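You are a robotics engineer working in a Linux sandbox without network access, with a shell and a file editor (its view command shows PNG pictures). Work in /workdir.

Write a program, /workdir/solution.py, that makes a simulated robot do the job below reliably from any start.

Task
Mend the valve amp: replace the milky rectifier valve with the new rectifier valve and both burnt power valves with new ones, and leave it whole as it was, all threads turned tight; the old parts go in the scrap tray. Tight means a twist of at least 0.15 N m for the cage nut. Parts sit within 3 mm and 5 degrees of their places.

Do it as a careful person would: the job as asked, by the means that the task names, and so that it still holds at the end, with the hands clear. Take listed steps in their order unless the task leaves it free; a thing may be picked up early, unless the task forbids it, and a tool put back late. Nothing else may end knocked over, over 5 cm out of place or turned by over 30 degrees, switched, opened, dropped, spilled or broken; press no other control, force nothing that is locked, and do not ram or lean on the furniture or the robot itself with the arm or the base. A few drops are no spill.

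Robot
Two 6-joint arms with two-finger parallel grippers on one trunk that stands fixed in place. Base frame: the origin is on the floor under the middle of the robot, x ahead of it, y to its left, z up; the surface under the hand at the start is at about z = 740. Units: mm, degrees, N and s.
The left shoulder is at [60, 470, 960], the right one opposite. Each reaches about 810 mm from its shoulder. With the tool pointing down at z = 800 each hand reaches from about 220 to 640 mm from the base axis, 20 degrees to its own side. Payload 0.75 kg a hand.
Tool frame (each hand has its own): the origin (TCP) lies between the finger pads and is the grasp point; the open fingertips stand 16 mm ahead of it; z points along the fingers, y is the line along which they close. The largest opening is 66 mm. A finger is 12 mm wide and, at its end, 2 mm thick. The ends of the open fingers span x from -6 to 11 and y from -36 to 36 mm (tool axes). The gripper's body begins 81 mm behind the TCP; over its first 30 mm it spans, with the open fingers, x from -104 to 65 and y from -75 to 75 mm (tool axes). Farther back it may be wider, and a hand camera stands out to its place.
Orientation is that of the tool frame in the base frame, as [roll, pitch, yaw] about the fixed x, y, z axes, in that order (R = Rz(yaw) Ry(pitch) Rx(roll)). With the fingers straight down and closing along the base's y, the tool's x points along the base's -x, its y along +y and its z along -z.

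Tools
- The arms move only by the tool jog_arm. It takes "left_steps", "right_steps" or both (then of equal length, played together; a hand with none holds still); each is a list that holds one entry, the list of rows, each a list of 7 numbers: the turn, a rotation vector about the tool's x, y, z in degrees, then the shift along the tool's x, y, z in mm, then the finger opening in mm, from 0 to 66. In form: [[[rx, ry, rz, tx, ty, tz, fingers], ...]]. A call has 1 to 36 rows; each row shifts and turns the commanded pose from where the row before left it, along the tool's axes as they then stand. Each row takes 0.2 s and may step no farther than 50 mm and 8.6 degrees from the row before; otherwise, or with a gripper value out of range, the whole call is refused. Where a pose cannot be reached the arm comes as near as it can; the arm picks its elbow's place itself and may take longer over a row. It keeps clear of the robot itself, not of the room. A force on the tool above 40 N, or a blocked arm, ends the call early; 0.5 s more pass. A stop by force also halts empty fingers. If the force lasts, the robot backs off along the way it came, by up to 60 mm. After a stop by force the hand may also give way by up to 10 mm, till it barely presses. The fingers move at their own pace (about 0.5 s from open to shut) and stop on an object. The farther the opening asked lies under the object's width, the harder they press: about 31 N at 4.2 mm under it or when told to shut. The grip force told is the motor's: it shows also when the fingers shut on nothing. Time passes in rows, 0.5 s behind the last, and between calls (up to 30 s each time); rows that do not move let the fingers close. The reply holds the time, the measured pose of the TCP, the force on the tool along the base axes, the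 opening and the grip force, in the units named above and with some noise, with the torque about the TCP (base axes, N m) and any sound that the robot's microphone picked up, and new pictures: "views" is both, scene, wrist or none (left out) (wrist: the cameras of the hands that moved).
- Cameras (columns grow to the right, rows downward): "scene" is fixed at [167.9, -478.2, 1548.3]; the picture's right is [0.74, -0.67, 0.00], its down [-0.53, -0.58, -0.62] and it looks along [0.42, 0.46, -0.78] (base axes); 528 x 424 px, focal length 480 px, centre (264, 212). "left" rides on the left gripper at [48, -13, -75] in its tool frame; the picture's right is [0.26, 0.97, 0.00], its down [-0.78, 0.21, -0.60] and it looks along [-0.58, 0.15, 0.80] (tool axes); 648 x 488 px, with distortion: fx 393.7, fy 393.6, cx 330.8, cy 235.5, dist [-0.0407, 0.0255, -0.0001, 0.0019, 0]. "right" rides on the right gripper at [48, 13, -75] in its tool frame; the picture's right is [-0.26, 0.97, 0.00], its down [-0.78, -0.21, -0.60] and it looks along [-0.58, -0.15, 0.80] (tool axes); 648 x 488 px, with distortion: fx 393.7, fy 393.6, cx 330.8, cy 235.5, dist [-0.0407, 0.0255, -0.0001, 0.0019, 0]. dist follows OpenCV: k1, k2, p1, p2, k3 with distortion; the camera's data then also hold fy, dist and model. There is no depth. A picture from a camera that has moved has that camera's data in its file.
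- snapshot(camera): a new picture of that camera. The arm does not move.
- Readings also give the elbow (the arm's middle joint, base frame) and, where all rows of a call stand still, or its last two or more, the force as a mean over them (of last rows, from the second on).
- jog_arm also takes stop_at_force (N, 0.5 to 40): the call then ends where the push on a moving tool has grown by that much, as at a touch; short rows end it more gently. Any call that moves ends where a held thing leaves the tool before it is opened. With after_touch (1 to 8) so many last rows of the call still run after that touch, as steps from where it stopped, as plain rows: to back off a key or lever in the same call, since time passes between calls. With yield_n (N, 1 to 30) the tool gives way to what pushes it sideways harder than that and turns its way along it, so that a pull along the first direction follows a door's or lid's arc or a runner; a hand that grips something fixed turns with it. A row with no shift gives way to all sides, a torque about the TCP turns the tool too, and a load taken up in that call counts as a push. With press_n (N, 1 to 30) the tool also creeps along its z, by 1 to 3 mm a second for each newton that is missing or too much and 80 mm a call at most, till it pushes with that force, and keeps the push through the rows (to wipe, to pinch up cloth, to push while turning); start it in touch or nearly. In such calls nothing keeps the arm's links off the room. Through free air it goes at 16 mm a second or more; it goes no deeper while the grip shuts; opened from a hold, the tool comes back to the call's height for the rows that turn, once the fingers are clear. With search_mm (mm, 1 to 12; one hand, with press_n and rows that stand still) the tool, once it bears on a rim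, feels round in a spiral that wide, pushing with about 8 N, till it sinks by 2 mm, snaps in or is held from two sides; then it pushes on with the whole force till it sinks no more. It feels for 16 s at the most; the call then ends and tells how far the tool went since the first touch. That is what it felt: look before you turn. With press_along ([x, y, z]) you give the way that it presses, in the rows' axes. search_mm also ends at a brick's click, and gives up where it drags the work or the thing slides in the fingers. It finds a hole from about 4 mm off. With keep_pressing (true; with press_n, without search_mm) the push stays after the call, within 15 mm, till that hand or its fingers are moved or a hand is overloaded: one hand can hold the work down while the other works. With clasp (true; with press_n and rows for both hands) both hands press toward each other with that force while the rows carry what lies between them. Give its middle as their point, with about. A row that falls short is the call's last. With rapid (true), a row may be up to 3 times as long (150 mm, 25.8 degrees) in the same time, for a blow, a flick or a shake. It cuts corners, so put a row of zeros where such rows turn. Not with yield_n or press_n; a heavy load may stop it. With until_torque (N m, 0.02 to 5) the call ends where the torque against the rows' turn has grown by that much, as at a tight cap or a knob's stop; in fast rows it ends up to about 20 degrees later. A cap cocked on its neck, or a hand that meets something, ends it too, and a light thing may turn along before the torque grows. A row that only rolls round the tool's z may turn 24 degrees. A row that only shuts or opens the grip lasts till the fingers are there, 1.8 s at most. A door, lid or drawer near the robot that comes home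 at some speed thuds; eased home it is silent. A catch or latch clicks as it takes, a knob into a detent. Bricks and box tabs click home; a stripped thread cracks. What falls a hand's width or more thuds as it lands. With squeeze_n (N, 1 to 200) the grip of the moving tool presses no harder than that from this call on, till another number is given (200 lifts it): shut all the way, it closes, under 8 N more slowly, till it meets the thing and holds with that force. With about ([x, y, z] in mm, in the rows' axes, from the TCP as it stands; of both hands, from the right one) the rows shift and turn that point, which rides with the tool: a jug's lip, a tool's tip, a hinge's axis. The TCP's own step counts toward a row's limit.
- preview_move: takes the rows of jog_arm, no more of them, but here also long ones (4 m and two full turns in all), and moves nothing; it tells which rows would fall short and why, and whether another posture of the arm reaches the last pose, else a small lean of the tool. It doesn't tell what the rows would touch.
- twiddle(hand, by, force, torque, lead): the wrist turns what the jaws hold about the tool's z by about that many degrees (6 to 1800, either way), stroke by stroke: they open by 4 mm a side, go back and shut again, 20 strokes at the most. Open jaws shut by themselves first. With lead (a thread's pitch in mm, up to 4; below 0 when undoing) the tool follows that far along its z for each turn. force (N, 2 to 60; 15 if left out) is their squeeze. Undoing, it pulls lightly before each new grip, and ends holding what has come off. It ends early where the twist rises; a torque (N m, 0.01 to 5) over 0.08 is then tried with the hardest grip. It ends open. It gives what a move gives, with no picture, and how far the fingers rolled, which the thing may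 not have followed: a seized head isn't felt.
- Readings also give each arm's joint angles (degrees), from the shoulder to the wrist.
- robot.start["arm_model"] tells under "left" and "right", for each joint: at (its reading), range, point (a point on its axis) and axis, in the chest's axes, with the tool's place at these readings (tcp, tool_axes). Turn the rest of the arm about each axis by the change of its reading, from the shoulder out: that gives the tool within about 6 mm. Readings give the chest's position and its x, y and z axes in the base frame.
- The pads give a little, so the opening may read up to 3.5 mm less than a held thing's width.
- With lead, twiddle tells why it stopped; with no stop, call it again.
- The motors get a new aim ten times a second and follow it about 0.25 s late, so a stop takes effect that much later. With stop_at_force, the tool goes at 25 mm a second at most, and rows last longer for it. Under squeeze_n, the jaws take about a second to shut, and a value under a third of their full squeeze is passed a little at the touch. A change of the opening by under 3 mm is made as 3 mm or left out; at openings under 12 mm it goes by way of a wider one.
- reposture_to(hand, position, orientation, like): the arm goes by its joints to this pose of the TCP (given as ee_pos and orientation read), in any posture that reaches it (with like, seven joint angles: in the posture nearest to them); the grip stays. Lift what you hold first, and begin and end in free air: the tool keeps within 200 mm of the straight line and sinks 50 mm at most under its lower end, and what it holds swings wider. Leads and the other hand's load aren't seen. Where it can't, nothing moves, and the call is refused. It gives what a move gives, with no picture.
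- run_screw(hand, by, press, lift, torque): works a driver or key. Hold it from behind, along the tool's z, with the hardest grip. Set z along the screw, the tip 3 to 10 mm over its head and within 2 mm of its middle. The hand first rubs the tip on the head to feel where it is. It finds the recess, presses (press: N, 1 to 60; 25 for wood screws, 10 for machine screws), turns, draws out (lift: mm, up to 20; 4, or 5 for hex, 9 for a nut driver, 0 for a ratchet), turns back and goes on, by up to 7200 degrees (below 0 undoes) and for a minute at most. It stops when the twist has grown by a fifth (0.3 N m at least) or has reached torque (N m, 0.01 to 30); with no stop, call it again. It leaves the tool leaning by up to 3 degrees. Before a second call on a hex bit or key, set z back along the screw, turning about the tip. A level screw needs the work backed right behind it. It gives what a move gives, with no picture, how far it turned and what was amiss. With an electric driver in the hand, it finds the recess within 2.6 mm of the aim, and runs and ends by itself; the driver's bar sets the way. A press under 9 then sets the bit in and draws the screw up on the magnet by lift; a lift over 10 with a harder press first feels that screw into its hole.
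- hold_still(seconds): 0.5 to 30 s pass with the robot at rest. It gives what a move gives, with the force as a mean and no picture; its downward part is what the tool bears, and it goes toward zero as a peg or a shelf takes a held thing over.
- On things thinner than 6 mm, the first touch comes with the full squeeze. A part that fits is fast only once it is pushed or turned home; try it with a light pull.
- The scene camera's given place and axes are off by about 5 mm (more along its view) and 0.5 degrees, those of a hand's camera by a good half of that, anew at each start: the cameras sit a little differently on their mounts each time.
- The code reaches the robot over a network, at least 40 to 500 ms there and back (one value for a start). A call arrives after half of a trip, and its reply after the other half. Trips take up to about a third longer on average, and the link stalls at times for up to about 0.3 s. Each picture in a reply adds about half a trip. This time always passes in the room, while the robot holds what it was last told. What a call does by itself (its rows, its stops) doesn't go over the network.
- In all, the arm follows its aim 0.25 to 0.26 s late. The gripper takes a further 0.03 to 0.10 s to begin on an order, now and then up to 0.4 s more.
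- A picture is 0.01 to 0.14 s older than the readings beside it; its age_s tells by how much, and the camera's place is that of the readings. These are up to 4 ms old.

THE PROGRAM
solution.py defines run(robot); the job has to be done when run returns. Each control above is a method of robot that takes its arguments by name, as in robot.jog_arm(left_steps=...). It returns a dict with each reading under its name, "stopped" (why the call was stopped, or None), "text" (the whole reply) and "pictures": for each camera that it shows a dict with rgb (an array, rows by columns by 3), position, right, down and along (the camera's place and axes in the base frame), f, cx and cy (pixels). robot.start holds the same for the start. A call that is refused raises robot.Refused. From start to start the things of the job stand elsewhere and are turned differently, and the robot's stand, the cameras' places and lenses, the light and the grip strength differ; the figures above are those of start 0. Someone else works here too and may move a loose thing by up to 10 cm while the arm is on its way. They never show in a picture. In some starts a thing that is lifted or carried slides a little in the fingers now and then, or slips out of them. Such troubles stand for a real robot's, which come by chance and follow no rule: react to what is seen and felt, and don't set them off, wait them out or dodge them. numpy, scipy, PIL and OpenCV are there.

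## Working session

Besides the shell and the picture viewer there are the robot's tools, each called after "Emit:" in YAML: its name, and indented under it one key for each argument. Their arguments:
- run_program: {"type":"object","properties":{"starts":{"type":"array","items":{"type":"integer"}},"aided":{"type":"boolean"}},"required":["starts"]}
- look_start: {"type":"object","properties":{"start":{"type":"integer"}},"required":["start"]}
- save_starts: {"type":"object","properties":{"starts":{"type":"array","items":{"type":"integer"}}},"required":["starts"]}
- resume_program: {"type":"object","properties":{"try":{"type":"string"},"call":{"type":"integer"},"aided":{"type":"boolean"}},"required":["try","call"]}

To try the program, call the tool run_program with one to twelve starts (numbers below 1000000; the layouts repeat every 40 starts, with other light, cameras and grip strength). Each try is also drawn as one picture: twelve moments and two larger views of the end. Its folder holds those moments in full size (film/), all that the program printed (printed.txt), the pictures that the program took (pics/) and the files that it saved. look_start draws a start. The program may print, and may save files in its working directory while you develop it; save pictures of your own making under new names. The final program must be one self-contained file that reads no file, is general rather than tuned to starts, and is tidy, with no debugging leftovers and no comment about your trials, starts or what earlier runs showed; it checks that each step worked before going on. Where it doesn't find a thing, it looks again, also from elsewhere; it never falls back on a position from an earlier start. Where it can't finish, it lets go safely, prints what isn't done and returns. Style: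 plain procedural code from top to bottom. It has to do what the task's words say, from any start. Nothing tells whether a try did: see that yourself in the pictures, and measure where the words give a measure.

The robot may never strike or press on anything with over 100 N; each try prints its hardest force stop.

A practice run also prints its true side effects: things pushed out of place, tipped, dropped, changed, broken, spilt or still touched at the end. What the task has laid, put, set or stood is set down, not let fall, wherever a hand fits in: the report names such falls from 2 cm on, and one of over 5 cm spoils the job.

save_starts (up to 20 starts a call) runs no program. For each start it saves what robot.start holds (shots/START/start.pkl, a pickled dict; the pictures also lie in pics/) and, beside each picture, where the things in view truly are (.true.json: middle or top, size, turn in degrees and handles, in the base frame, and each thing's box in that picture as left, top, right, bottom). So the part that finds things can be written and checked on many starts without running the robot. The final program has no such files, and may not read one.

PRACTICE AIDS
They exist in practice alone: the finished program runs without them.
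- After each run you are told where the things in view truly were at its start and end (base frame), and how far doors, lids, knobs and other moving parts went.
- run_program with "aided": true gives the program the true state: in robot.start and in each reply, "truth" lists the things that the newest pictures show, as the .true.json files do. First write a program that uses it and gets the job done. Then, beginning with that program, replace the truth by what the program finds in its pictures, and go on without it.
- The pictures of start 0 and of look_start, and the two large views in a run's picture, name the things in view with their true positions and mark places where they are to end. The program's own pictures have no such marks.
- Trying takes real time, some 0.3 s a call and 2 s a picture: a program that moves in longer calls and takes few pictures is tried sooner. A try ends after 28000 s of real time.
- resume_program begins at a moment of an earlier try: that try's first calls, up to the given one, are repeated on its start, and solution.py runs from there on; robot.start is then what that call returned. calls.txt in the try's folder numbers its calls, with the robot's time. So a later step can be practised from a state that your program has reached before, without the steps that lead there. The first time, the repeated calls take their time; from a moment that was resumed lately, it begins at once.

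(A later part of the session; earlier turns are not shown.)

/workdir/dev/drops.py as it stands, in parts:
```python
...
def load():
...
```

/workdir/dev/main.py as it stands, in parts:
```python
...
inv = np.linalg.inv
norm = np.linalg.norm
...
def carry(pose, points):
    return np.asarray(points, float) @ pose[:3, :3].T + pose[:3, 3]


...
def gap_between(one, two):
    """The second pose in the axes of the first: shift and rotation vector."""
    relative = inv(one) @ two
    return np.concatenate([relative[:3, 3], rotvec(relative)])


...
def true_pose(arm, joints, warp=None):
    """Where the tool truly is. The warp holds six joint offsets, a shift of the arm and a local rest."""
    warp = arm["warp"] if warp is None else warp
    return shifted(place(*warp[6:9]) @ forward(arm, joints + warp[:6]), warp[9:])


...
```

```bash
cd /workdir && sed -n '120,138p;167,184p;213,236p' runs/043_start68/trace.txt | cut -c1-190; echo; sed -n '124,139p;167,194p' runs/043_start78/trace.txt | cut -c1-190
```

```text
[104 366s] APPROACH right cage grip 90/40 [493.7 -55.4 854. ] -1/0
[105 371s] travel<approach r 17  [503.9 -98.8 972.4] F [1.4 1.3 0.5] Tz -0.07 gap 65.9  
[106 371s] LOOK sight ok amp 0.74/103 r[ 0.8 -0.6 -0.8  0.1 -0.  -0.2] cage 0.86/125 d[-0.1  0.1  0.  -0.   0.   0. ] 2.7s
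[107 375s] move<approach r 7  [501.3 -77.  943. ] F [-1.6 -1.8 -0.8] Tz -0.09 gap 65.9  
[108 375s] LOOK sight ok amp 0.83/97 r[ 1.  -0.1  0.3 -0.   0.1  0. ] cage 0.91/161 d[-0.2  0.  -0.1 -0.  -0.   0. ] 1.4s
[109 378s] set_grip<approach r 4  [501.5 -77.2 943.2] F [-0.1 -0.4  0.1] Tz -0.01 gap 30.8  
[110 380s] move<approach r 9  [502.8 -53.6 917.8] F [ 1.4  1.  -0.3] Tz 0.05 gap 30.8  
[111 382s] set_grip<lift r 4  [502.9 -53.7 917.7] F [1.  0.8 0.5] Tz 0.05 gap 13.7  
[112 385s] push<pull r 7  [503.8 -53.3 921. ] F [-2.2 -1.3 -4.5] Tz -0.12 gap 13.7  
[113 387s] push<pull r 7  [503.9 -53.4 922.5] F [-1.2 -1.6 -4.7] Tz -0.05 gap 13.7  
[114 389s] push<pull r 7  [503.9 -53.  923.7] F [-0.3 -0.8 -5. ] Tz -0.02 gap 13.7  
[115 392s] push<pull r 7  [504.3 -52.2 927.4] F [ 0.5 -0.5 -4.5] Tz -0.06 gap 13.7  
[116 394s] push<pull r 7  [504.4 -51.5 934.9] F [ 1.2  1.  -3.9] Tz -0.05 gap 13.7  
[117 396s] move<lift r 8  [503.4 -53.  942.6] F [ 4.4  3.2 -1.9] Tz 0.07 gap 13.7  
[118 399s] move<take_cage_off r 8  [503.4 -53.9 960.9] F [-0.6  0.4 -3.4] Tz -0.03 gap 13.7  
[119 402s] move<take_cage_off r 12  [ 502.4  -54.7 1027.6] F [ 4.3  2.  -1.1] Tz 0.06 gap 13.7  
[120 402s] LOOK put_down ok amp 0.00/0 r[ 0.7 -0.1  0.2 -0.1  0.1 -0. ] cage 0.65/142 d[-0.5 -2.9  0.9 -1.1  0.2  0.4] 1.5s
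[121 410s] travel<put_down r 24  [273.7 -51.1 911.8] F [1.  0.9 2.2] Tz 0.07 gap 0.0 stopped in row 22 (right hand): the held thing left the tool; the commanded pose is now the measured one 
[121 410s] Trouble: the right arm was stopped: stopped in row 22 (right hand): the held thing left the tool; the commanded pose is now the measured one.
[132 439s] APPROACH right cage grip 90/40 [272.1 -60.5 800. ] 3/0
[133 454s] travel<approach r 18  [ 286.7 -108.3  913.6] F [ 0.9  0.1 -1.7] Tz -0.03 gap 65.9  
[134 454s] LOOK sight ok amp 0.98/97 r[ 1.2 -0.7 -0.8  0.1  0.1  0.3] cage 0.83/134 d[-0.1  1.3  0.   0.   0.   0. ] 1.4s
[135 457s] move<approach r 7  [282.7 -85.1 888.5] F [-1.3 -1.4 -0.9] Tz -0.06 gap 65.9  
[136 457s] LOOK sight ok amp 0.96/80 r[ 0.7 -0.3  0.4  0.1  0.1 -0.1] cage 0.89/163 d[-0.1  0.1  0.   0.   0.  -0.1] 1.3s
[137 460s] set_grip<approach r 4  [283.  -84.  889.4] F [-0.2  0.1 -0.2] Tz -0.02 gap 30.8  
[138 463s] move<approach r 9  [281.6 -59.2 864. ] F [-0.4  0.7 -0.6] Tz -0.05 gap 30.8  
[139 465s] move<approach r 6  [281.4 -62.1 862.5] F [-1.7 -0.9  0.3] Tz -0.02 gap 30.8  
[140 467s] set_grip<lift r 4  [281.6 -61.9 862.8] F [-0.7 -0.7  0.2] Tz -0.08 gap 13.7  
[141 469s] push<pull r 7  [283.4 -60.  866.9] F [-0.3  0.2 -4.2] Tz -0.04 gap 13.7  
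[142 472s] push<pull r 7  [281.8 -60.  869.7] F [ 0.4  1.1 -4.4] Tz -0.08 gap 13.7  
[143 474s] push<pull r 7  [282.5 -59.  872.3] F [ 0.3  0.3 -4.7] Tz -0.01 gap 13.7  
[144 476s] push<pull r 7  [283.3 -59.5 875.9] F [ 0.1  0.6 -4.8] Tz -0.1 gap 13.7  
[145 478s] push<pull r 7  [283.4 -59.9 880.3] F [ 0.3  0.2 -4.6] Tz -0.09 gap 13.7  
[146 481s] move<lift r 8  [281.8 -62.5 895.6] F [-1.2 -1.4 -2.7] Tz -0.05 gap 13.7  
[147 481s] LOOK put_down ok amp 0.96/57 r[ 0.9 -0.5  0.3 -0.   0.1 -0.1] cage 0.70/141 d[-0.2  0.   1.1  0.   0.2  0.2] 1.5s
[148 486s] travel<put_down r 10  [273.9 -51.1 902.9] F [ 0.4  0.3 -2. ] Tz 0.04 gap 0.0 stopped in row 7 (right hand): the held thing left the tool; the commanded pose is now the measured on
[148 486s] Trouble: the right arm was stopped: stopped in row 7 (right hand): the held thing left the tool; the commanded pose is now the measured one.
[159 513s] APPROACH right cage grip 90/40 [255.6 -46.4 800. ] -1/0
[160 528s] travel<approach r 19  [268.4 -95.  914.1] F [ 1.3  1.  -0.7] Tz 0.05 gap 65.9  
[161 528s] LOOK sight ok amp 0.96/86 r[ 1.2 -0.6 -0.6  0.1  0.   0.2] cage 0.88/133 d[-0.3  1.   0.   0.   0.  -0. ] 1.4s
[162 532s] move<approach r 7  [266.2 -71.8 887.3] F [-0.6 -0.2 -1.1] Tz -0.08 gap 65.9  
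[163 532s] LOOK sight ok amp 0.96/69 r[ 0.3 -0.2  0.5  0.   0.1 -0.1] cage 0.88/163 d[-0.1 -0.1  0.   0.   0.   0. ] 1.2s
[164 534s] set_grip<approach r 4  [266.3 -71.1 888.4] F [ 0.1  0.5 -0.3] Tz -0.04 gap 30.8  
[165 537s] move<approach r 9  [264.8 -47.6 864.8] F [ 0.1  0.3 -0.1] Tz -0.01 gap 30.8  
[166 539s] set_grip<lift r 4  [264.7 -47.6 864.9] F [ 1.   2.1 -0. ] Tz -0.01 gap 13.7  
[167 541s] push<pull r 7  [265.7 -46.5 868.4] F [-0.3  0.1 -4.3] Tz -0.02 gap 13.7  
[168 544s] push<pull r 7  [266.3 -45.9 872.9] F [ 0.2  0.8 -4.6] Tz -0.08 gap 13.7  
[169 546s] push<pull r 7  [266.  -45.9 876.7] F [ 0.5  0.5 -4.4] Tz -0.06 gap 13.7  
[170 548s] push<pull r 7  [264.4 -46.4 881.3] F [-0.1  0.5 -4.5] Tz -0.07 gap 13.7  
[171 551s] move<lift r 8  [262.4 -48.8 897.7] F [ 0.4 -0.4 -2.7] Tz -0.04 gap 13.7  
[172 551s] LOOK put_down ok amp 0.93/45 r[ 1.1 -0.4  1.1 -0.   0.  -0.1] cage 0.55/140 d[-1.4  3.5 -0.3  0.6  0.7 -0.1] 1.7s
[173 556s] travel<put_down r 9  [273.3 -53.2 906. ] F [-1.3 -0.9 -1.9] Tz -0.01 gap 13.7  
[174 556s] LOOK put_down ok amp 0.94/64 r[ 0.7 -0.6  0.8 -0.  -0.   0. ] cage 0.76/143 d[ 0.4 -2.9  1.4 -0.5  0.   0.2] 1.8s
[175 560s] move<put_down r 7  [273.1 -51.6 876.5] F [-0.4 -1.6 -1.5] Tz -0.05 gap 13.7  
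[176 562s] lower<put_down r 6  [273.4 -49.9 865.3] F [-0.2 -1.1  1.4] Tz 0.07 gap 13.7  
[177 563s] lower<put_down r 4  [274.4 -48.6 865. ] F [-0.3 -0.9  4. ] Tz 0.0 gap 13.7  
[178 565s] set_grip<let_go r 4  [273.2 -46.3 865.5] F [-0.7 -1.1 -0.3] Tz 0.0 gap 29.6  
[179 568s] move<release r 11  [272.8 -75.4 926.1] F [-0.2 -0.6 -0.4] Tz 0.06 gap 29.6  
[180 570s] set_grip<release r 4  [273.1 -75.1 926.6] F [-1.2 -0.4 -0.3] Tz -0.04 gap 65.9  
[180 570s] SETTLE cage [264.4 -45.3 800.2] -2/1 -> [264.4 -45.3 800. ] -2/0 
[180 570s]   truth valve cage [273.0, -47.0, 800.0] -90.0 0

[108 342s] APPROACH right cage grip 90/40 [515.5 -51.5 854. ] -0/0
[109 347s] travel<approach r 17  [495.6 -89.9 968.5] F [-2.  -0.4 -0.6] Tz -0.02 gap 66.0  
[110 347s] LOOK sight ok amp 0.75/101 r[-1.  -0.1  0.1 -0.3 -0.2 -0.2] cage 0.85/123 d[-0.1  0.1 -0.  -0.  -0.   0. ] 1.3s
[111 349s] move<approach r 7  [495.7 -67.7 936.1] F [-3.  -1.7 -0.9] Tz -0.05 gap 66.0  
[112 349s] LOOK sight ok amp 0.79/108 r[-0.2 -0.3  0.9 -0.1  0.   0. ] cage 0.91/161 d[-0.1  0.  -0.  -0.   0.   0. ] 1.3s
[113 352s] set_grip<approach r 4  [496.  -67.7 936.4] F [-2.9 -2.1 -0.8] Tz -0.06 gap 31.0  
[114 354s] move<approach r 9  [495.6 -44.5 909.3] F [-0.9  1.  -0.7] Tz -0.08 gap 31.0  
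[115 356s] set_grip<lift r 4  [495.5 -44.5 909.2] F [1.1 1.2 0.8] Tz 0.0 gap 13.4  
[116 358s] push<pull r 7  [496.  -43.9 911.9] F [ 1.  -0.6 -3.5] Tz 0.05 gap 13.4  
[117 360s] push<pull r 7  [496.  -43.8 912.8] F [-0.5 -0.6 -4.5] Tz 0.0 gap 13.4  
[118 362s] push<pull r 7  [496.6 -43.6 916.3] F [-2.  -2.  -4.6] Tz -0.02 gap 13.4  
[119 364s] push<pull r 7  [496.8 -42.8 917.4] F [ 1.6  0.5 -4.6] Tz -0.02 gap 13.4  
[120 366s] push<pull r 7  [496.6 -43.1 919.5] F [ 0.2 -0.3 -5.3] Tz -0.1 gap 13.4  
[121 368s] push<pull r 7  [497.1 -42.7 923.4] F [ 1.4 -0.8 -4.9] Tz -0.13 gap 13.4  
[122 369s] move<lift r 8  [496.6 -42.  935.2] F [-1.2 -0.3 -2.1] Tz -0.04 gap 0.0 stopped in row 5 (right hand): the held thing left the tool; the commanded pose is now the measured one {'st
[122 369s] Trouble: the right arm was stopped: stopped in row 5 (right hand): the held thing left the tool; the commanded pose is now the measured one.
[133 394s] APPROACH right cage grip 90/40 [514.9 -52.5 856.2] -0/0
[134 408s] travel<approach r 18  [494.9 -91.7 968.4] F [1.2 0.9 0.9] Tz 0.03 gap 66.0  
[135 408s] LOOK sight ok amp 0.74/103 r[-1.   0.6 -1.8 -0.2  0.2  0.2] cage 0.87/130 d[-0.   0.  -0.4 -0.   0.  -0. ] 1.1s
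[136 411s] move<approach r 7  [495.9 -68.2 935.4] F [-3.  -2.4 -1.1] Tz -0.05 gap 66.0  
[137 411s] LOOK sight ok amp 0.83/106 r[-0.6 -0.3  0.6 -0.1  0.1  0. ] cage 0.85/163 d[-0.2  0.2 -0.1  0.   0.   0. ] 1.1s
[138 413s] set_grip<approach r 4  [495.9 -67.7 936.5] F [-3.2 -1.9 -0.4] Tz -0.07 gap 31.0  
[139 416s] move<approach r 9  [496.8 -44.3 907.8] F [4.1 2.9 1.1] Tz 0.07 gap 31.0  
[140 417s] move<approach r 6  [495.3 -44.4 906.7] F [ 3.2  1.8 -0.1] Tz 0.09 gap 31.0  
[141 419s] set_grip<lift r 4  [495.2 -44.1 906.9] F [1.9 1.8 1.3] Tz 0.04 gap 13.4  
[142 421s] push<pull r 7  [495.9 -43.4 908.4] F [ 3.3  1.7 -3.6] Tz 0.15 gap 13.4  
[143 423s] push<pull r 7  [496.  -43.5 909.3] F [ 2.   1.1 -4.7] Tz 0.05 gap 13.4  
[144 425s] push<pull r 7  [495.8 -43.6 913.7] F [-0.2 -1.1 -5.3] Tz -0.02 gap 13.4  
[145 427s] push<pull r 7  [495.5 -43.2 919.2] F [ 0.7 -0.5 -4.9] Tz -0.07 gap 13.4  
[146 429s] push<pull r 7  [495.5 -42.5 926.1] F [-0.1  0.1 -4.6] Tz -0.06 gap 13.4  
[147 431s] move<lift r 8  [494.4 -44.  935.4] F [ 2.   1.2 -2.7] Tz 0.03 gap 13.4  
[148 433s] move<take_cage_off r 7  [497.9 -44.  949.2] F [ 2.5  1.3 -1.6] Tz 0.02 gap 13.4  
[149 436s] move<take_cage_off r 12  [ 497.2  -43.5 1014.9] F [-3.1 -2.6 -3.7] Tz -0.05 gap 13.4  
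[150 436s] LOOK put_down ok amp 0.00/0 r[-0.7 -0.9  1.7  0.1 -0.2  0.1] cage 0.68/141 d[-0.3 -3.2  0.5 -1.5  0.1  0.3] 1.5s
[151 444s] travel<put_down r 23  [263.7 -37.5 903.1] F [ 0.5  0.4 -2. ] Tz 0.03 gap 13.4  
[152 444s] LOOK put_down ok amp 0.93/53 r[-0.7 -0.8  1.6  0.  -0.1  0.1] cage 0.77/140 d[ 0.   0.  -0.  -0.1 -0.   0. ] 1.4s
[153 446s] move<put_down r 7  [261.8 -43.5 867.2] F [-1.8 -1.7 -2. ] Tz -0.06 gap 13.4  
[154 448s] lower<put_down r 6  [262.6 -41.5 856.3] F [ 0.5  0.2 -0.5] Tz 0.1 gap 13.4  
[155 450s] lower<put_down r 5  [261.6 -41.3 854. ] F [0.  0.2 1.8] Tz 0.04 gap 13.4  
[156 451s] lower<put_down r 5  [262.1 -40.9 853.7] F [-2.1 -1.6  5.7] Tz -0.03 gap 13.4  
[157 453s] set_grip<let_go r 4  [262.2 -40.3 854.3] F [ 0.1 -0.2 -0.9] Tz -0.01 gap 29.5  
[158 456s] move<release r 11  [264.4 -70.5 915.5] F [0.9 1.  0.5] Tz 0.09 gap 29.5  
[159 457s] set_grip<release r 4  [264.4 -70.5 915.6] F [ 0.8  0.5 -0.1] Tz 0.01 gap 66.0  
[159 457s] SETTLE cage [287.  -44.3 800.4] 0/1 -> [287.  -44.3 800. ] 0/0 
```

```bash
cd /workdir && sed -n '423,562p' runs/043_start68/trace.txt | grep -v "push<pull\|set_grip\|truth [nbms]\|truth cage nut" | cut -c1-200; grep -h "LOOK put_cage_on\|LOOK mate.*cage" runs/043_start7[0-5]/trace.txt | cut -c1-200
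```

```text
[356 992s] APPROACH right cage grip 90/40 [264.7 -49.8 800. ] -2/0
[357 1001s] travel<park l 23  [ 318.   303.4 1021.3] F [-1.2  0.9 -1.8] Tz 0.0 gap 65.9  
[358 1005s] travel<approach r 18  [272.6 -98.2 920.6] F [-0.1  0.3 -1. ] Tz -0.07 gap 65.9  
[359 1005s] LOOK sight ok amp 0.95/95 r[ 0.8 -0.2 -0.   0.  -0.  -0. ] cage 0.78/122 d[ 0.4 -0.1  0.   0.   0.   0.1] 1.4s
[360 1008s] move<approach r 7  [275.5 -73.8 889.5] F [ 0.3 -1.2 -0.1] Tz 0.03 gap 65.9  
[361 1008s] LOOK sight ok amp 0.94/85 r[ 1.   0.2  0.3  0.   0.2 -0.3] cage 0.83/161 d[-0.2  3.7  0.   0.   0.   0. ] 1.4s
[363 1014s] move<approach r 9  [275.6 -48.4 862.5] F [ 0.3  0.6 -0.2] Tz -0.07 gap 30.8  
[368 1026s] move<lift r 8  [275.7 -49.2 893.1] F [-0.2  0.2 -2.9] Tz -0.04 gap 13.7  
[369 1031s] travel<put_cage_on r 23  [ 502.6  -58.1 1028.7] F [-4.2 -2.3 -4.1] Tz -0.01 gap 13.7  
[370 1036s] travel<put_cage_on l 17  [ 344.9   64.6 1013.3] F [-2.6  3.3 -1.7] Tz -0.01 gap 65.9  
[372 1036s] LOOK put_cage_on ok amp 0.93/250 r[ 0.9 -2.   0.9  0.2 -0.1 -0. ] l[-0.1  0.4 -0.5  0.   0.   0. ] cage 0.77/304 d[-0.3  0.8  1.   0.3  0.3  0.3] 3.1s
[373 1040s] move<put_cage_on r 6  [ 502.2  -54.1 1013.9] F [-1.5  0.1 -2.8] Tz -0.05 gap 13.7  
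[374 1042s] move<put_cage_on r 6  [ 502.3  -54.1 1013.2] F [ 4.6  2.9 -1.9] Tz 0.03 gap 13.7  
[375 1044s] move<put_cage_on r 6  [ 500.2  -55.  1018. ] F [-2.2  0.  -3.4] Tz 0.0 gap 13.7  
[377 1044s] LOOK put_cage_on ok amp 0.96/239 r[ 0.8 -0.5 -0.   0.1  0.  -0.2] l[-0.5 -0.  -0.9  0.  -0.1  0. ] cage 0.79/307 d[-0.2  0.1  0.   0.1  0.2  0. ] 3.1s
[378 1050s] move<put_cage_on r 10  [500.4 -54.8 977.7] F [-4.9 -2.2 -3.5] Tz -0.02 gap 13.7  
[379 1052s] move<mate r 9  [502.6 -53.4 948. ] F [-1.4 -0.8 -2.4] Tz -0.02 gap 13.7  
[380 1054s] move<mate r 6  [501.6 -52.9 944.8] F [ 1.5  0.7 -2. ] Tz 0.07 gap 13.7  
[382 1054s] LOOK mate ok amp 0.94/274 r[ 0.5  0.9 -0.3  0.   0.1 -0. ] l[-0.8 -0.2 -0.4 -0.   0.  -0. ] cage 0.81/282 d[ 0.3  0.  -0.  -0.  -0.2 -0.1] 2.9s
[383 1059s] move<mate r 7  [503.3 -53.1 934.4] F [-0.1  0.  -1.7] Tz 0.05 gap 13.7  
[384 1061s] move<mate r 6  [502.6 -54.  934. ] F [-3.6 -2.2 -3.4] Tz -0.06 gap 13.7  
[386 1061s] LOOK mate ok amp 0.94/268 r[-0.  -0.4  0.3  0.   0.1  0. ] l[-0.2 -0.2  0.  -0.   0.  -0. ] cage 0.84/280 d[ 0.  -0.3  0.1  0.1  0.   0. ] 3.2s
[387 1066s] push<mate r 8  [505.  -52.6 931. ] F [ 1.8 -1.1  8.8] Tz 0.11 gap 13.7  
[388 1068s] push<mate r 8  [504.9 -52.5 930.9] F [-1.3 -1.3  5.9] Tz 0.15 gap 13.7  
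[389 1074s] push<mate r 27  [505.7 -52.3 930.6] F [ 1.8 -0.6  8.3] Tz 0.2 gap 13.7  
[390 1081s] push<mate r 27  [504.5 -52.1 930.4] F [-4.  -2.8  2.5] Tz 0.06 gap 13.7  
[391 1087s] push<mate r 27  [504.6 -51.3 930.2] F [-5.  -3.2  1.6] Tz -0.03 gap 13.7  
[391 1087s] Trouble: the cage didn't go on.
[391 1087s] checkpoint t391
[392 1087s] RECOVER
[392 1087s]   truth valve cage [504.0, -49.0, 869.0] -90.0 1
[392 1087s]   truth valve amplifier [540.0, -50.0, 800.0] -90.0 0
[392 1087s]   truth valve holder [550.0, -280.0, 748.0] -112.0 0
[393 1089s] hold_still r 0 {'seconds': 0.5} [504.8 -51.3 930.2] F [-4.9 -3.   1.8] Tz 0.05 gap 13.7  
[394 1091s] hold_still r 0 {'seconds': 0.5} [504.9 -51.3 930.1] F [-4.6 -2.8  1.9] Tz 0.01 gap 13.7  
[399 1103s] travel<put_cage_on r 11  [ 503.9  -54.6 1024.5] F [-4.7 -2.5 -5.3] Tz -0.04 gap 13.7  
[400 1106s] travel<put_cage_on l 9  [ 346.7   66.9 1017.2] F [-1.1  0.4 -0.7] Tz -0.02 gap 65.9  
[402 1106s] LOOK put_cage_on ok amp 0.95/244 r[-1.1 -1.8 -0.4  0.1  0.  -0.2] l[-0.2 -0.  -0.8 -0.  -0.   0. ] cage 0.62/308 d[-0.9 -2.2 -0.4 -0.7  0.3 -0. ] 3.3s
[403 1110s] move<put_cage_on r 6  [ 503.8  -53.  1011.4] F [ 5.7  3.2 -1.1] Tz -0.02 gap 13.7  
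[404 1112s] move<put_cage_on r 6  [ 502.4  -54.5 1017.4] F [ 1.7  0.8 -2.1] Tz 0.06 gap 13.7  
[406 1112s] LOOK put_cage_on ok amp 0.96/235 r[ 0.3 -0.5  0.5 -0.   0.  -0.1] l[-0.2  0.3 -0.8  0.  -0.1 -0.1] cage 0.65/303 d[-0.2 -0.1 -0.1 -0.   0.1  0.1] 3.1s
[407 1118s] move<put_cage_on r 10  [502.7 -53.2 981.2] F [-0.7 -0.1 -2.8] Tz -0.02 gap 13.7  
[408 1120s] move<put_cage_on r 6  [501.1 -53.7 977.1] F [-5.9 -2.4 -3.6] Tz -0.05 gap 13.7  
[409 1122s] move<mate r 9  [500.7 -53.7 944.6] F [-4.1 -2.1 -3. ] Tz -0.04 gap 13.7  
[411 1122s] LOOK mate ok amp 0.93/270 r[ 1.  -0.8  0.2 -0.3  0.   0.3] l[-0.3 -0.1 -0.4 -0.  -0.1 -0.1] cage 0.68/284 d[ 0.2  1.7  0.6  0.7  0.  -0.2] 2.7s
[412 1127s] move<mate r 7  [501.3 -52.1 934.3] F [-3.8 -2.7 -2.9] Tz -0.05 gap 13.7  
[413 1129s] move<mate r 6  [502.7 -52.5 935. ] F [ 2.9  0.8 -1.5] Tz 0.04 gap 13.7  
[414 1131s] move<mate r 6  [501.7 -52.6 934.6] F [-3.2 -1.9 -2. ] Tz -0.04 gap 13.7  
[416 1131s] LOOK mate ok amp 0.92/267 r[ 0.7 -0.1  0.1 -0.1 -0.  -0. ] l[-0.1  0.1 -0.6  0.  -0.  -0. ] cage 0.65/281 d[-0.3  0.4  0.1  0.1  0.2 -0.1] 3.2s
[417 1135s] push<mate r 8  [503.  -53.  930.1] F [ 3.6  0.5 10.8] Tz 0.11 gap 13.7  
[418 1138s] push<mate r 8  [503.  -52.9 930.2] F [-1.4 -2.3  7.7] Tz 0.01 gap 13.7  
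[419 1144s] push<mate r 27  [503.1 -52.6 930.1] F [-2.7 -1.9  3.6] Tz 0.09 gap 13.7  
[420 1150s] push<mate r 27  [498.2 -47.2 923. ] F [-1.   3.9 -0.6] Tz 0.16 gap 13.7  
[421 1152s] lower<put_cage_on r 6  [500.8 -47.2 922.4] F [ 4.7  4.1 11.8] Tz 0.21 gap 13.7  
[423 1158s] move<release r 11  [502.  -75.9 982.9] F [1.7 0.8 0. ] Tz 0.01 gap 29.6  
[426 1160s] LOOK check_home ok amp 0.91/288 r[ 0.6 -0.1  0.5  0.1 -0.1 -0.1] l[-0.1  0.1 -1.   0.  -0.1 -0. ] cage 0.76/248 d[ 1.6 -0.2  6.5 -3.   0.   0.8] 2.8s
[426 1160s] Trouble: the cage isn't down in its place.
[426 1160s] checkpoint t426
[427 1160s] RECOVER
[427 1160s]   truth valve cage [502.0, -47.0, 862.0] -89.0 4
[427 1160s]   truth valve amplifier [540.0, -50.0, 800.0] -90.0 0
[427 1160s]   truth valve holder [550.0, -280.0, 748.0] -112.0 0
[428 1164s] hold_still r 0 {'seconds': 0.5} [502.  -76.  983.3] F [1.7 1.1 0.1] Tz 0.03 gap 65.9  
[429 1165s] hold_still r 0 {'seconds': 0.5} [501.9 -76.  983.4] F [1.5 0.9 0.1] Tz 0.0 gap 65.9  
[430 1170s] travel<park l 17  [ 321.2  305.1 1021.9] F [1.3 0.1 1. ] Tz -0.02 gap 65.9  
[431 1175s] travel<peer r 21  [ 382.1 -124.9 1027.3] F [2.8 3.8 2.1] Tz 0.0 gap 65.9  
[432 1175s] LOOK survey_view ok amp 0.81/372 r[ 1.3 -0.1  0.8  0.2  0.2 -0.2] 1.4s
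[432 1175s] HUNT cage [493.7 -52.5 861.9] -1/4 0.87/195 1 views 7s
[433 1187s] travel<peer r 16  [ 382.1 -248.9 1102.5] F [ 1.   1.2 -0.1] Tz -0.02 gap 65.9  
[434 1187s] LOOK survey_view ok amp 0.85/302 r[ 0.5  0.3 -0.5 -0.1 -0.1 -0.1] 1.4s
[434 1187s] HUNT cage [493.6 -53.1 863.3] -1/3 0.90/317 2 views 8s
[435 1187s] LOOK confirm ok amp 0.95/245 r[ 0.2 -0.1 -0.2  0.1 -0.1  0.1] cage 0.94/123 d[ 0.6 -2.  -0.3 -1.7 -0.2 -1. ] 5.0s
[435 1187s] SETTLE cage [494.  -53.3 863. ] -2/5 -> [494.  -53.3 863. ] -2/5 seated
[435 1187s]   truth valve cage [502.0, -47.0, 862.0] -89.0 4
[435 1187s] APPROACH right cage grip 90/40 [494.  -53.3 863. ] -2/5
[436 1202s] travel<approach r 17  [502.7 -85.9 976.9] F [1.2 0.8 0.4] Tz 0.02 gap 65.9  
[437 1202s] LOOK sight ok amp 0.79/105 r[ 0.2 -0.3  0.1  0.1  0.3  0.1] cage 0.64/137 d[ 0.1 -0.1 -0.1  0.1  0.   0. ] 1.2s
[438 1205s] move<approach r 7  [500.5 -67.5 954.4] F [2.  0.9 0.8] Tz 0.02 gap 65.9  
[439 1205s] LOOK sight ok amp 0.82/87 r[ 1.3 -0.9  0.7  0.   0.1 -0.1] cage 0.61/162 d[-0.1  0.1  0.1  0.1 -0.   0. ] 1.3s
[441 1210s] move<approach r 9  [504.2 -47.2 923.9] F [ 2.1  1.6 -0.3] Tz 0.0 gap 30.8  
[442 1213s] move<approach r 6  [502.1 -47.9 922.6] F [3.5 2.4 0. ] Tz 0.07 gap 30.8  
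[448 1226s] move<lift r 8  [502.7 -46.9 952.8] F [ 0.3 -0.1 -1.8] Tz 0.0 gap 13.7  
[449 1230s] travel<put_cage_on r 11  [ 502.2  -57.6 1025.5] F [-3.4 -2.7 -4.4] Tz -0.03 gap 13.7  
[450 1234s] travel<put_cage_on l 17  [ 343.2   66.  1016.7] F [-1.7  2.4 -0.9] Tz -0.01 gap 65.9  
[452 1234s] LOOK put_cage_on ok amp 0.96/245 r[-0.2 -1.  -0.5 -0.  -0.1 -0.2] l[-0.2  0.3 -0.4  0.  -0.   0. ] cage 0.78/305 d[-1.   2.8  0.3  1.1  0.5  0.5] 3.0s
[453 1238s] move<put_cage_on r 6  [ 502.3  -55.7 1018.7] F [ 0.   0.  -2.2] Tz 0.01 gap 13.7  
[455 1238s] LOOK put_cage_on ok amp 0.96/240 r[ 1.1 -0.6  0.1  0.   0.  -0.1] l[-0.3 -0.1 -0.5  0.1 -0.1  0. ] cage 0.78/309 d[-0.4  0.4  0.   0.   0.2  0. ] 3.0s
[456 1243s] move<put_cage_on r 10  [501.9 -54.5 977.8] F [-5.1 -3.8 -3. ] Tz -0.06 gap 13.7  
[457 1246s] move<mate r 9  [502.2 -54.4 942.7] F [ 0.8 -0.2 -2.2] Tz 0.01 gap 13.7  
[459 1246s] LOOK mate ok amp 0.94/273 r[ 0.5  0.1 -0.3  0.   0.1 -0. ] l[-0.6 -0.5 -0.3 -0.  -0.  -0. ] cage 0.81/287 d[ 0.   0.1  0.   0.  -0.  -0. ] 2.8s
[460 1250s] move<mate r 6  [501.5 -54.3 933.1] F [-3.1 -2.1 -2.8] Tz -0.04 gap 13.7  
[461 1252s] move<mate r 6  [502.4 -54.  934.7] F [-5.1 -2.5 -3.1] Tz -0.04 gap 13.7  
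[462 1254s] move<mate r 6  [503.  -53.9 932.4] F [ 0.4  0.3 -2. ] Tz 0.02 gap 13.7  
[464 1254s] LOOK mate ok amp 0.95/259 r[ 0.4 -0.1  0.1  0.1  0.1 -0. ] l[-0.3 -0.3 -0.1 -0.   0.   0. ] cage 0.84/281 d[-0.1  0.1  0.   0.1  0.1 -0. ] 2.8s
[465 1258s] push<mate r 8  [502.5 -53.  927.5] F [1.  2.2 4.4] Tz 0.05 gap 13.7  
[466 1261s] push<mate r 8  [502.  -52.5 927. ] F [-0.5  1.6  4.3] Tz 0.05 gap 13.7  
[467 1267s] push<mate r 27  [502.  -55.1 915.7] F [-4.1 -2.2 -2.6] Tz -0.02 gap 13.7  
[468 1269s] lower<put_cage_on r 4  [502.9 -54.4 914.5] F [ 6.4  4.6 -0. ] Tz 0.14 gap 13.7  
[469 1271s] lower<put_cage_on r 4  [503.2 -54.  914.5] F [-5.9 -3.8  0.6] Tz 0.0 gap 13.7  
[470 1273s] lower<put_cage_on r 5  [503.3 -53.8 914.6] F [-1.5 -2.5  6.1] Tz 0.05 gap 13.7  
[472 1278s] move<release r 11  [502.7 -81.9 973.7] F [0.6 0.4 0.2] Tz 0.01 gap 29.6  
[475 1280s] LOOK check_home ok amp 0.86/326 r[ 0.2 -0.3 -0.  -0.  -0.   0. ] l[ 0.1 -0.2 -0.2 -0.  -0.  -0. ] cage 0.78/262 d[ 0.6  0.4  0.2 -0.1 -0.2 -0.1] 2.7s
[475 1280s] HOME cage [ 0.6  0.4  0.2 -0.1 -0.2 -0.1]
[330 876s] LOOK put_cage_on ok amp 0.92/213 r[-1.5 -0.7  1.2 -0.  -0.1 -0.1] l[-0.   0.1  0.4 -0.  -0.1 -0. ] cage 0.69/294 d[-0.3  1.  -0.2  0.2  0.2  0.1] 3.1s
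[333 880s] LOOK put_cage_on ok amp 0.94/210 r[-0.8  0.2  0.2 -0.1  0.  -0. ] l[-0.  -0.1 -0.1  0.  -0.1  0. ] cage 0.71/292 d[-0.2  0.2  0.1  0.   0.2 -0. ] 2.8s
[338 890s] LOOK mate ok amp 0.91/255 r[-1.  -0.4 -0.7  0.2 -0.   0.1] l[-0.4 -0.6 -0.1 -0.  -0.1 -0. ] cage 0.80/277 d[-0.6  0.7  0.1  0.   0.4 -0. ] 3.2s
[343 897s] LOOK mate ok amp 0.92/237 r[-0.5  0.   0.1 -0.  -0.   0.1] l[ 0.  -0.   0.2 -0.  -0.1 -0. ] cage 0.83/274 d[-0.4  0.3  0.  -0.1  0.2 -0. ] 3.1s
[327 835s] LOOK put_cage_on ok amp 0.82/217 r[ 0.3 -0.9  1.6  0.1 -0.1 -0. ] l[ 0.6  0.1 -0.4 -0.1  0.   0.1] cage 0.77/306 d[-0.2  0.4  0.   0.3  0.3 -0. ] 3.4s
[331 840s] LOOK put_cage_on ok amp 0.82/213 r[-0.2  0.1  0.2  0.  -0.1 -0. ] l[-0.1  0.  -0.3  0.  -0.1  0. ] cage 0.82/302 d[-0.2  0.2  0.   0.   0.1  0.1] 2.7s
[335 847s] LOOK mate ok amp 0.85/248 r[-0.3  1.2  0.3 -0.   0.1 -0. ] l[-0.5 -0.  -0.3  0.   0.  -0. ] cage 0.77/279 d[ 0.5  0.1 -0.1 -0.1 -0.3 -0.1] 2.5s
[340 854s] LOOK mate ok amp 0.82/242 r[-0.7  0.8  0.1  0.1  0.   0. ] l[-0.4 -0.  -0.  -0.  -0.   0. ] cage 0.81/280 d[ 0.   0.1 -0.  -0.  -0.  -0. ] 3.9s
[341 883s] LOOK put_cage_on ok amp 0.92/240 r[-0.5  0.7  0.7 -0.2 -0.1  0. ] l[ 0.3  0.6 -0.7 -0.1 -0.1 -0. ] cage 0.71/310 d[-0.1 -0.7 -0.3 -0.1  0.2 -0.1] 2.8s
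[344 887s] LOOK put_cage_on ok amp 0.92/231 r[-0.5  0.5  0.4  0.  -0.  -0. ] l[-0.4 -0.1 -0.7  0.  -0.1 -0. ] cage 0.74/311 d[-0.1  0.2  0.   0.1  0.1 -0. ] 3.4s
[348 894s] LOOK mate ok amp 0.91/262 r[-1.9  1.7 -0.8  0.1  0.1  0. ] l[-0.8  0.1 -0.2  0.   0.  -0. ] cage 0.79/287 d[ 0.6  0.2 -0.   0.  -0.4 -0.1] 2.9s
[355 906s] LOOK mate ok amp 0.92/260 r[-1.1  1.2  0.2  0.   0.   0. ] l[ 0.  -0.1 -0.4 -0.   0.  -0. ] cage 0.82/283 d[-0.1 -0.   0.  -0.   0.   0. ] 2.4s
[358 910s] LOOK mate ok amp 0.93/261 r[-1.1  1.   0.2 -0.  -0.   0. ] l[ 0.1 -0.  -0.1  0.  -0.  -0. ] cage 0.80/282 d[ 0.  0. -0. -0. -0. -0.] 2.5s
[361 913s] LOOK mate ok amp 0.92/262 r[-0.7  0.8  0.4 -0.  -0.   0. ] l[ 0.1 -0.1 -0.2 -0.  -0.  -0. ] cage 0.80/279 d[-0.1  0.   0.   0.   0.  -0. ] 2.9s
[332 796s] LOOK put_cage_on ok amp 0.86/233 r[ 0.1 -2.3  0.4 -0.1 -0.1 -0. ] l[ 0.9 -0.1  0.1 -0.1 -0.1 -0. ] cage 0.74/302 d[-0.1 -0.2  0.3  0.1  0.1  0.2] 4.0s
[336 801s] LOOK put_cage_on ok amp 0.89/225 r[-0.  -0.5  0.9 -0.1 -0.1  0.1] l[-0.   0.1  0.2  0.  -0.1  0. ] cage 0.70/306 d[-0.6 -0.   0.1  0.   0.4  0. ] 2.4s
[341 808s] LOOK mate ok amp 0.89/255 r[-1.  -1.1  0.2 -0.1 -0.   0.1] l[ 0.  -0.1 -0.1 -0.  -0.1  0. ] cage 0.75/293 d[-0.3 -0.1  0.1  0.   0.2 -0. ] 2.2s
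[349 820s] LOOK mate ok amp 0.86/245 r[-0.5 -0.5  0.3 -0.2 -0.   0.1] l[-0.2 -0.1 -0.3 -0.  -0.1  0. ] cage 0.83/290 d[-0.  -0.1 -0.  -0.1  0.  -0.1] 2.7s
[352 823s] LOOK mate ok amp 0.86/243 r[-0.2 -0.8  0.4 -0.  -0.1  0.3] l[-0.1 -0.1 -0.  -0.  -0.   0. ] cage 0.80/289 d[ 0. -0. -0. -0. -0. -0.] 3.1s
[339 823s] LOOK put_cage_on ok amp 0.94/224 r[ 0.9 -0.8  2.1  0.1 -0.1  0.1] l[-0.2 -0.5 -0.7 -0.1  0.   0.1] cage 0.74/303 d[ 0.1  2.2  0.3  0.2 -0.1  0.2] 4.0s
[343 828s] LOOK put_cage_on ok amp 0.93/225 r[ 0.3 -0.2 -0.1 -0.  -0.1 -0. ] l[-0.3  0.  -0.3  0.1 -0.1  0. ] cage 0.72/304 d[-0.1  0.4  0.   0.1  0.1  0. ] 2.6s
[347 834s] LOOK mate ok amp 0.90/256 r[ 0.7 -0.  -0.2  0.1 -0.2  0.1] l[-0.4 -0.3 -0.5  0.  -0.1  0. ] cage 0.78/285 d[ 0.   0.1 -0.   0.  -0.   0.1] 2.4s
[354 844s] LOOK mate ok amp 0.92/243 r[ 0.7  0.2 -0.1  0.  -0.1 -0. ] l[-0.3  0.  -0.3 -0.  -0.1  0. ] cage 0.79/281 d[-0.2  0.2  0.1  0.1  0.1 -0. ] 3.5s
```

```bash
cd /workdir && cat > dev/matestat.py <<'E'
import re,glob,sys,pickle,numpy as np; sys.path.insert(0,'/workdir/dev')
import main as m
np.set_printoptions(precision=1,suppress=True,linewidth=200)
what=sys.argv[1]
for d in sorted(sum([glob.glob('/workdir/runs/'+p) for p in sys.argv[2:]],[])):
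    P=pickle.load(open(d+'/plays.pkl','rb')); O=pickle.load(open(d+'/obs.pkl','rb'))
    arm=dict(side=-1)
    P=[p for p in P if p['name']=='right']
    for i,p in enumerate(P):
        if p['caller']=='push<mate' and P[i-1]['caller']=='move<mate':
            o=[o for o in O if o['call']<=p['call']][-1]
            k=min((k for k in o['things'] if k[:3] in('new','cag','nut')),key=lambda k:np.linalg.norm(m.carry(o['things'][k],(0,0,{'c':114}.get(k[0],60 if k[:3]=='new' else 12)))-o['hands']['right'][0][:3,3]))
            if k[:3]!=what[:3]: continue
            inh=m.inv(o['hands']['right'][0])@o['things'][k]
            f=lambda q: m.gap_between(o['amp'],m.true_pose(arm,q['joints'],p['warp'])@inh)
            j=i
            while P[j]['caller']=='push<mate': j+=1
            e=j
            while e<len(P) and P[e]['caller'].startswith(('lower','push<fit','push<put')): e+=1
            print(d[-11:],k,j-i,'hover',f(P[i-1]),'touch',f(P[i]),'end',f(P[e-1]))
E
python3 dev/matestat.py cage '038_*' '040_*' '042_*' '043_*'
```

```text
/038_start0 cage 2 hover [ 1.1 -0.7 71.8 -0.  -0.1 -0.2] touch [-0.4 -1.7 65.5 -0.2 -0.1  0.3] end [ 1.   1.  52.4  0.4 -0.3 -0. ]
038_start19 cage 1 hover [-0.5 -0.4 73.6  0.1 -0.1  0. ] touch [-0.4 -1.4 62.1 -0.4 -0.1  0.4] end [ 1.2  0.4 53.1  0.1 -0.2 -0. ]
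038_start20 cage 1 hover [-0.2  0.3 71.9 -0.2 -0.1 -0. ] touch [-1.  -1.  60.7 -0.4 -0.   0.1] end [ 1.   1.9 53.8  0.5 -0.3 -0.2]
038_start23 cage 1 hover [ 0.5  0.7 72.4  0.  -0.1  0.1] touch [ 0.5 -1.8 59.8 -0.5 -0.   0.4] end [ 0.9  0.4 51.6  0.1 -0.3  0.2]
038_start24 cage 1 hover [-0.6 -0.2 72.8 -0.1 -0.1  0.3] touch [-1.9 -2.2 58.6 -0.5  0.5  0.3] end [-0.6  0.6 54.7  0.2  0.2 -0.2]
038_start25 cage 1 hover [-0.3  0.3 73.6  0.1 -0.1  0.1] touch [-1.  -0.7 61.5 -0.4  0.1  0.1] end [ 1.   0.8 53.4  0.1 -0.3 -0.1]
038_start26 cage 1 hover [ 0.   0.3 72.5  0.  -0.  -0.2] touch [-1.7 -1.7 60.5 -0.6  0.4 -0.1] end [ 0.7  0.5 53.2  0.1 -0.2 -0.2]
038_start27 cage 1 hover [-0.2 -0.2 71.4 -0.   0.  -0. ] touch [-0.5 -1.  59.8 -0.2  0.1  0.3] end [ 0.4  0.2 53.4  0.2 -0.   0. ]
038_start73 cage 1 hover [-0.  -0.5 72.9 -0.2 -0.4  0.1] touch [-0.8 -1.1 60.9 -0.3  0.   0.2] end [ 0.4  1.1 53.4  0.2 -0.  -0.1]
038_start73 cage 1 hover [-0.7 -0.5 72.7  0.1  0.  -0.1] touch [-0.5 -0.4 62.4 -0.2 -0.1  0.2] end [ 0.8  1.5 53.1  0.2  0.1 -0.1]
038_start73 cage 1 hover [-0.7  0.6 72.4  0.2  0.1 -0. ] touch [-1.6 -0.7 62.4 -0.1  0.1  0.2] end [ 1.   2.1 54.5  0.5 -0.2 -0.1]
040_start27 cage 1 hover [-0.   0.  73.6  0.2  0.2 -0.1] touch [-0.2 -0.6 60.7 -0.2  0.2  0.1] end [ 1.2  1.5 52.9  0.3 -0.   0.1]
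/040_start8 cage 1 hover [-0.5 -0.3 73.6  0.1 -0.2 -0.2] touch [-0.1 -1.7 62.5 -0.5  0.1  0.2] end [ 1.5  0.5 52.8  0.3 -0.2 -0.1]Traceback (most recent call last):
  File "/workdir/dev/matestat.py", line 6, in <module>
    P=pickle.load(open(d+'/plays.pkl','rb')); O=pickle.load(open(d+'/obs.pkl','rb'))
                                                            ~~~~^^^^^^^^^^^^^^^^^^^
FileNotFoundError: [Errno 2] No such file or directory: '/workdir/runs/042_start1/obs.pkl'
```

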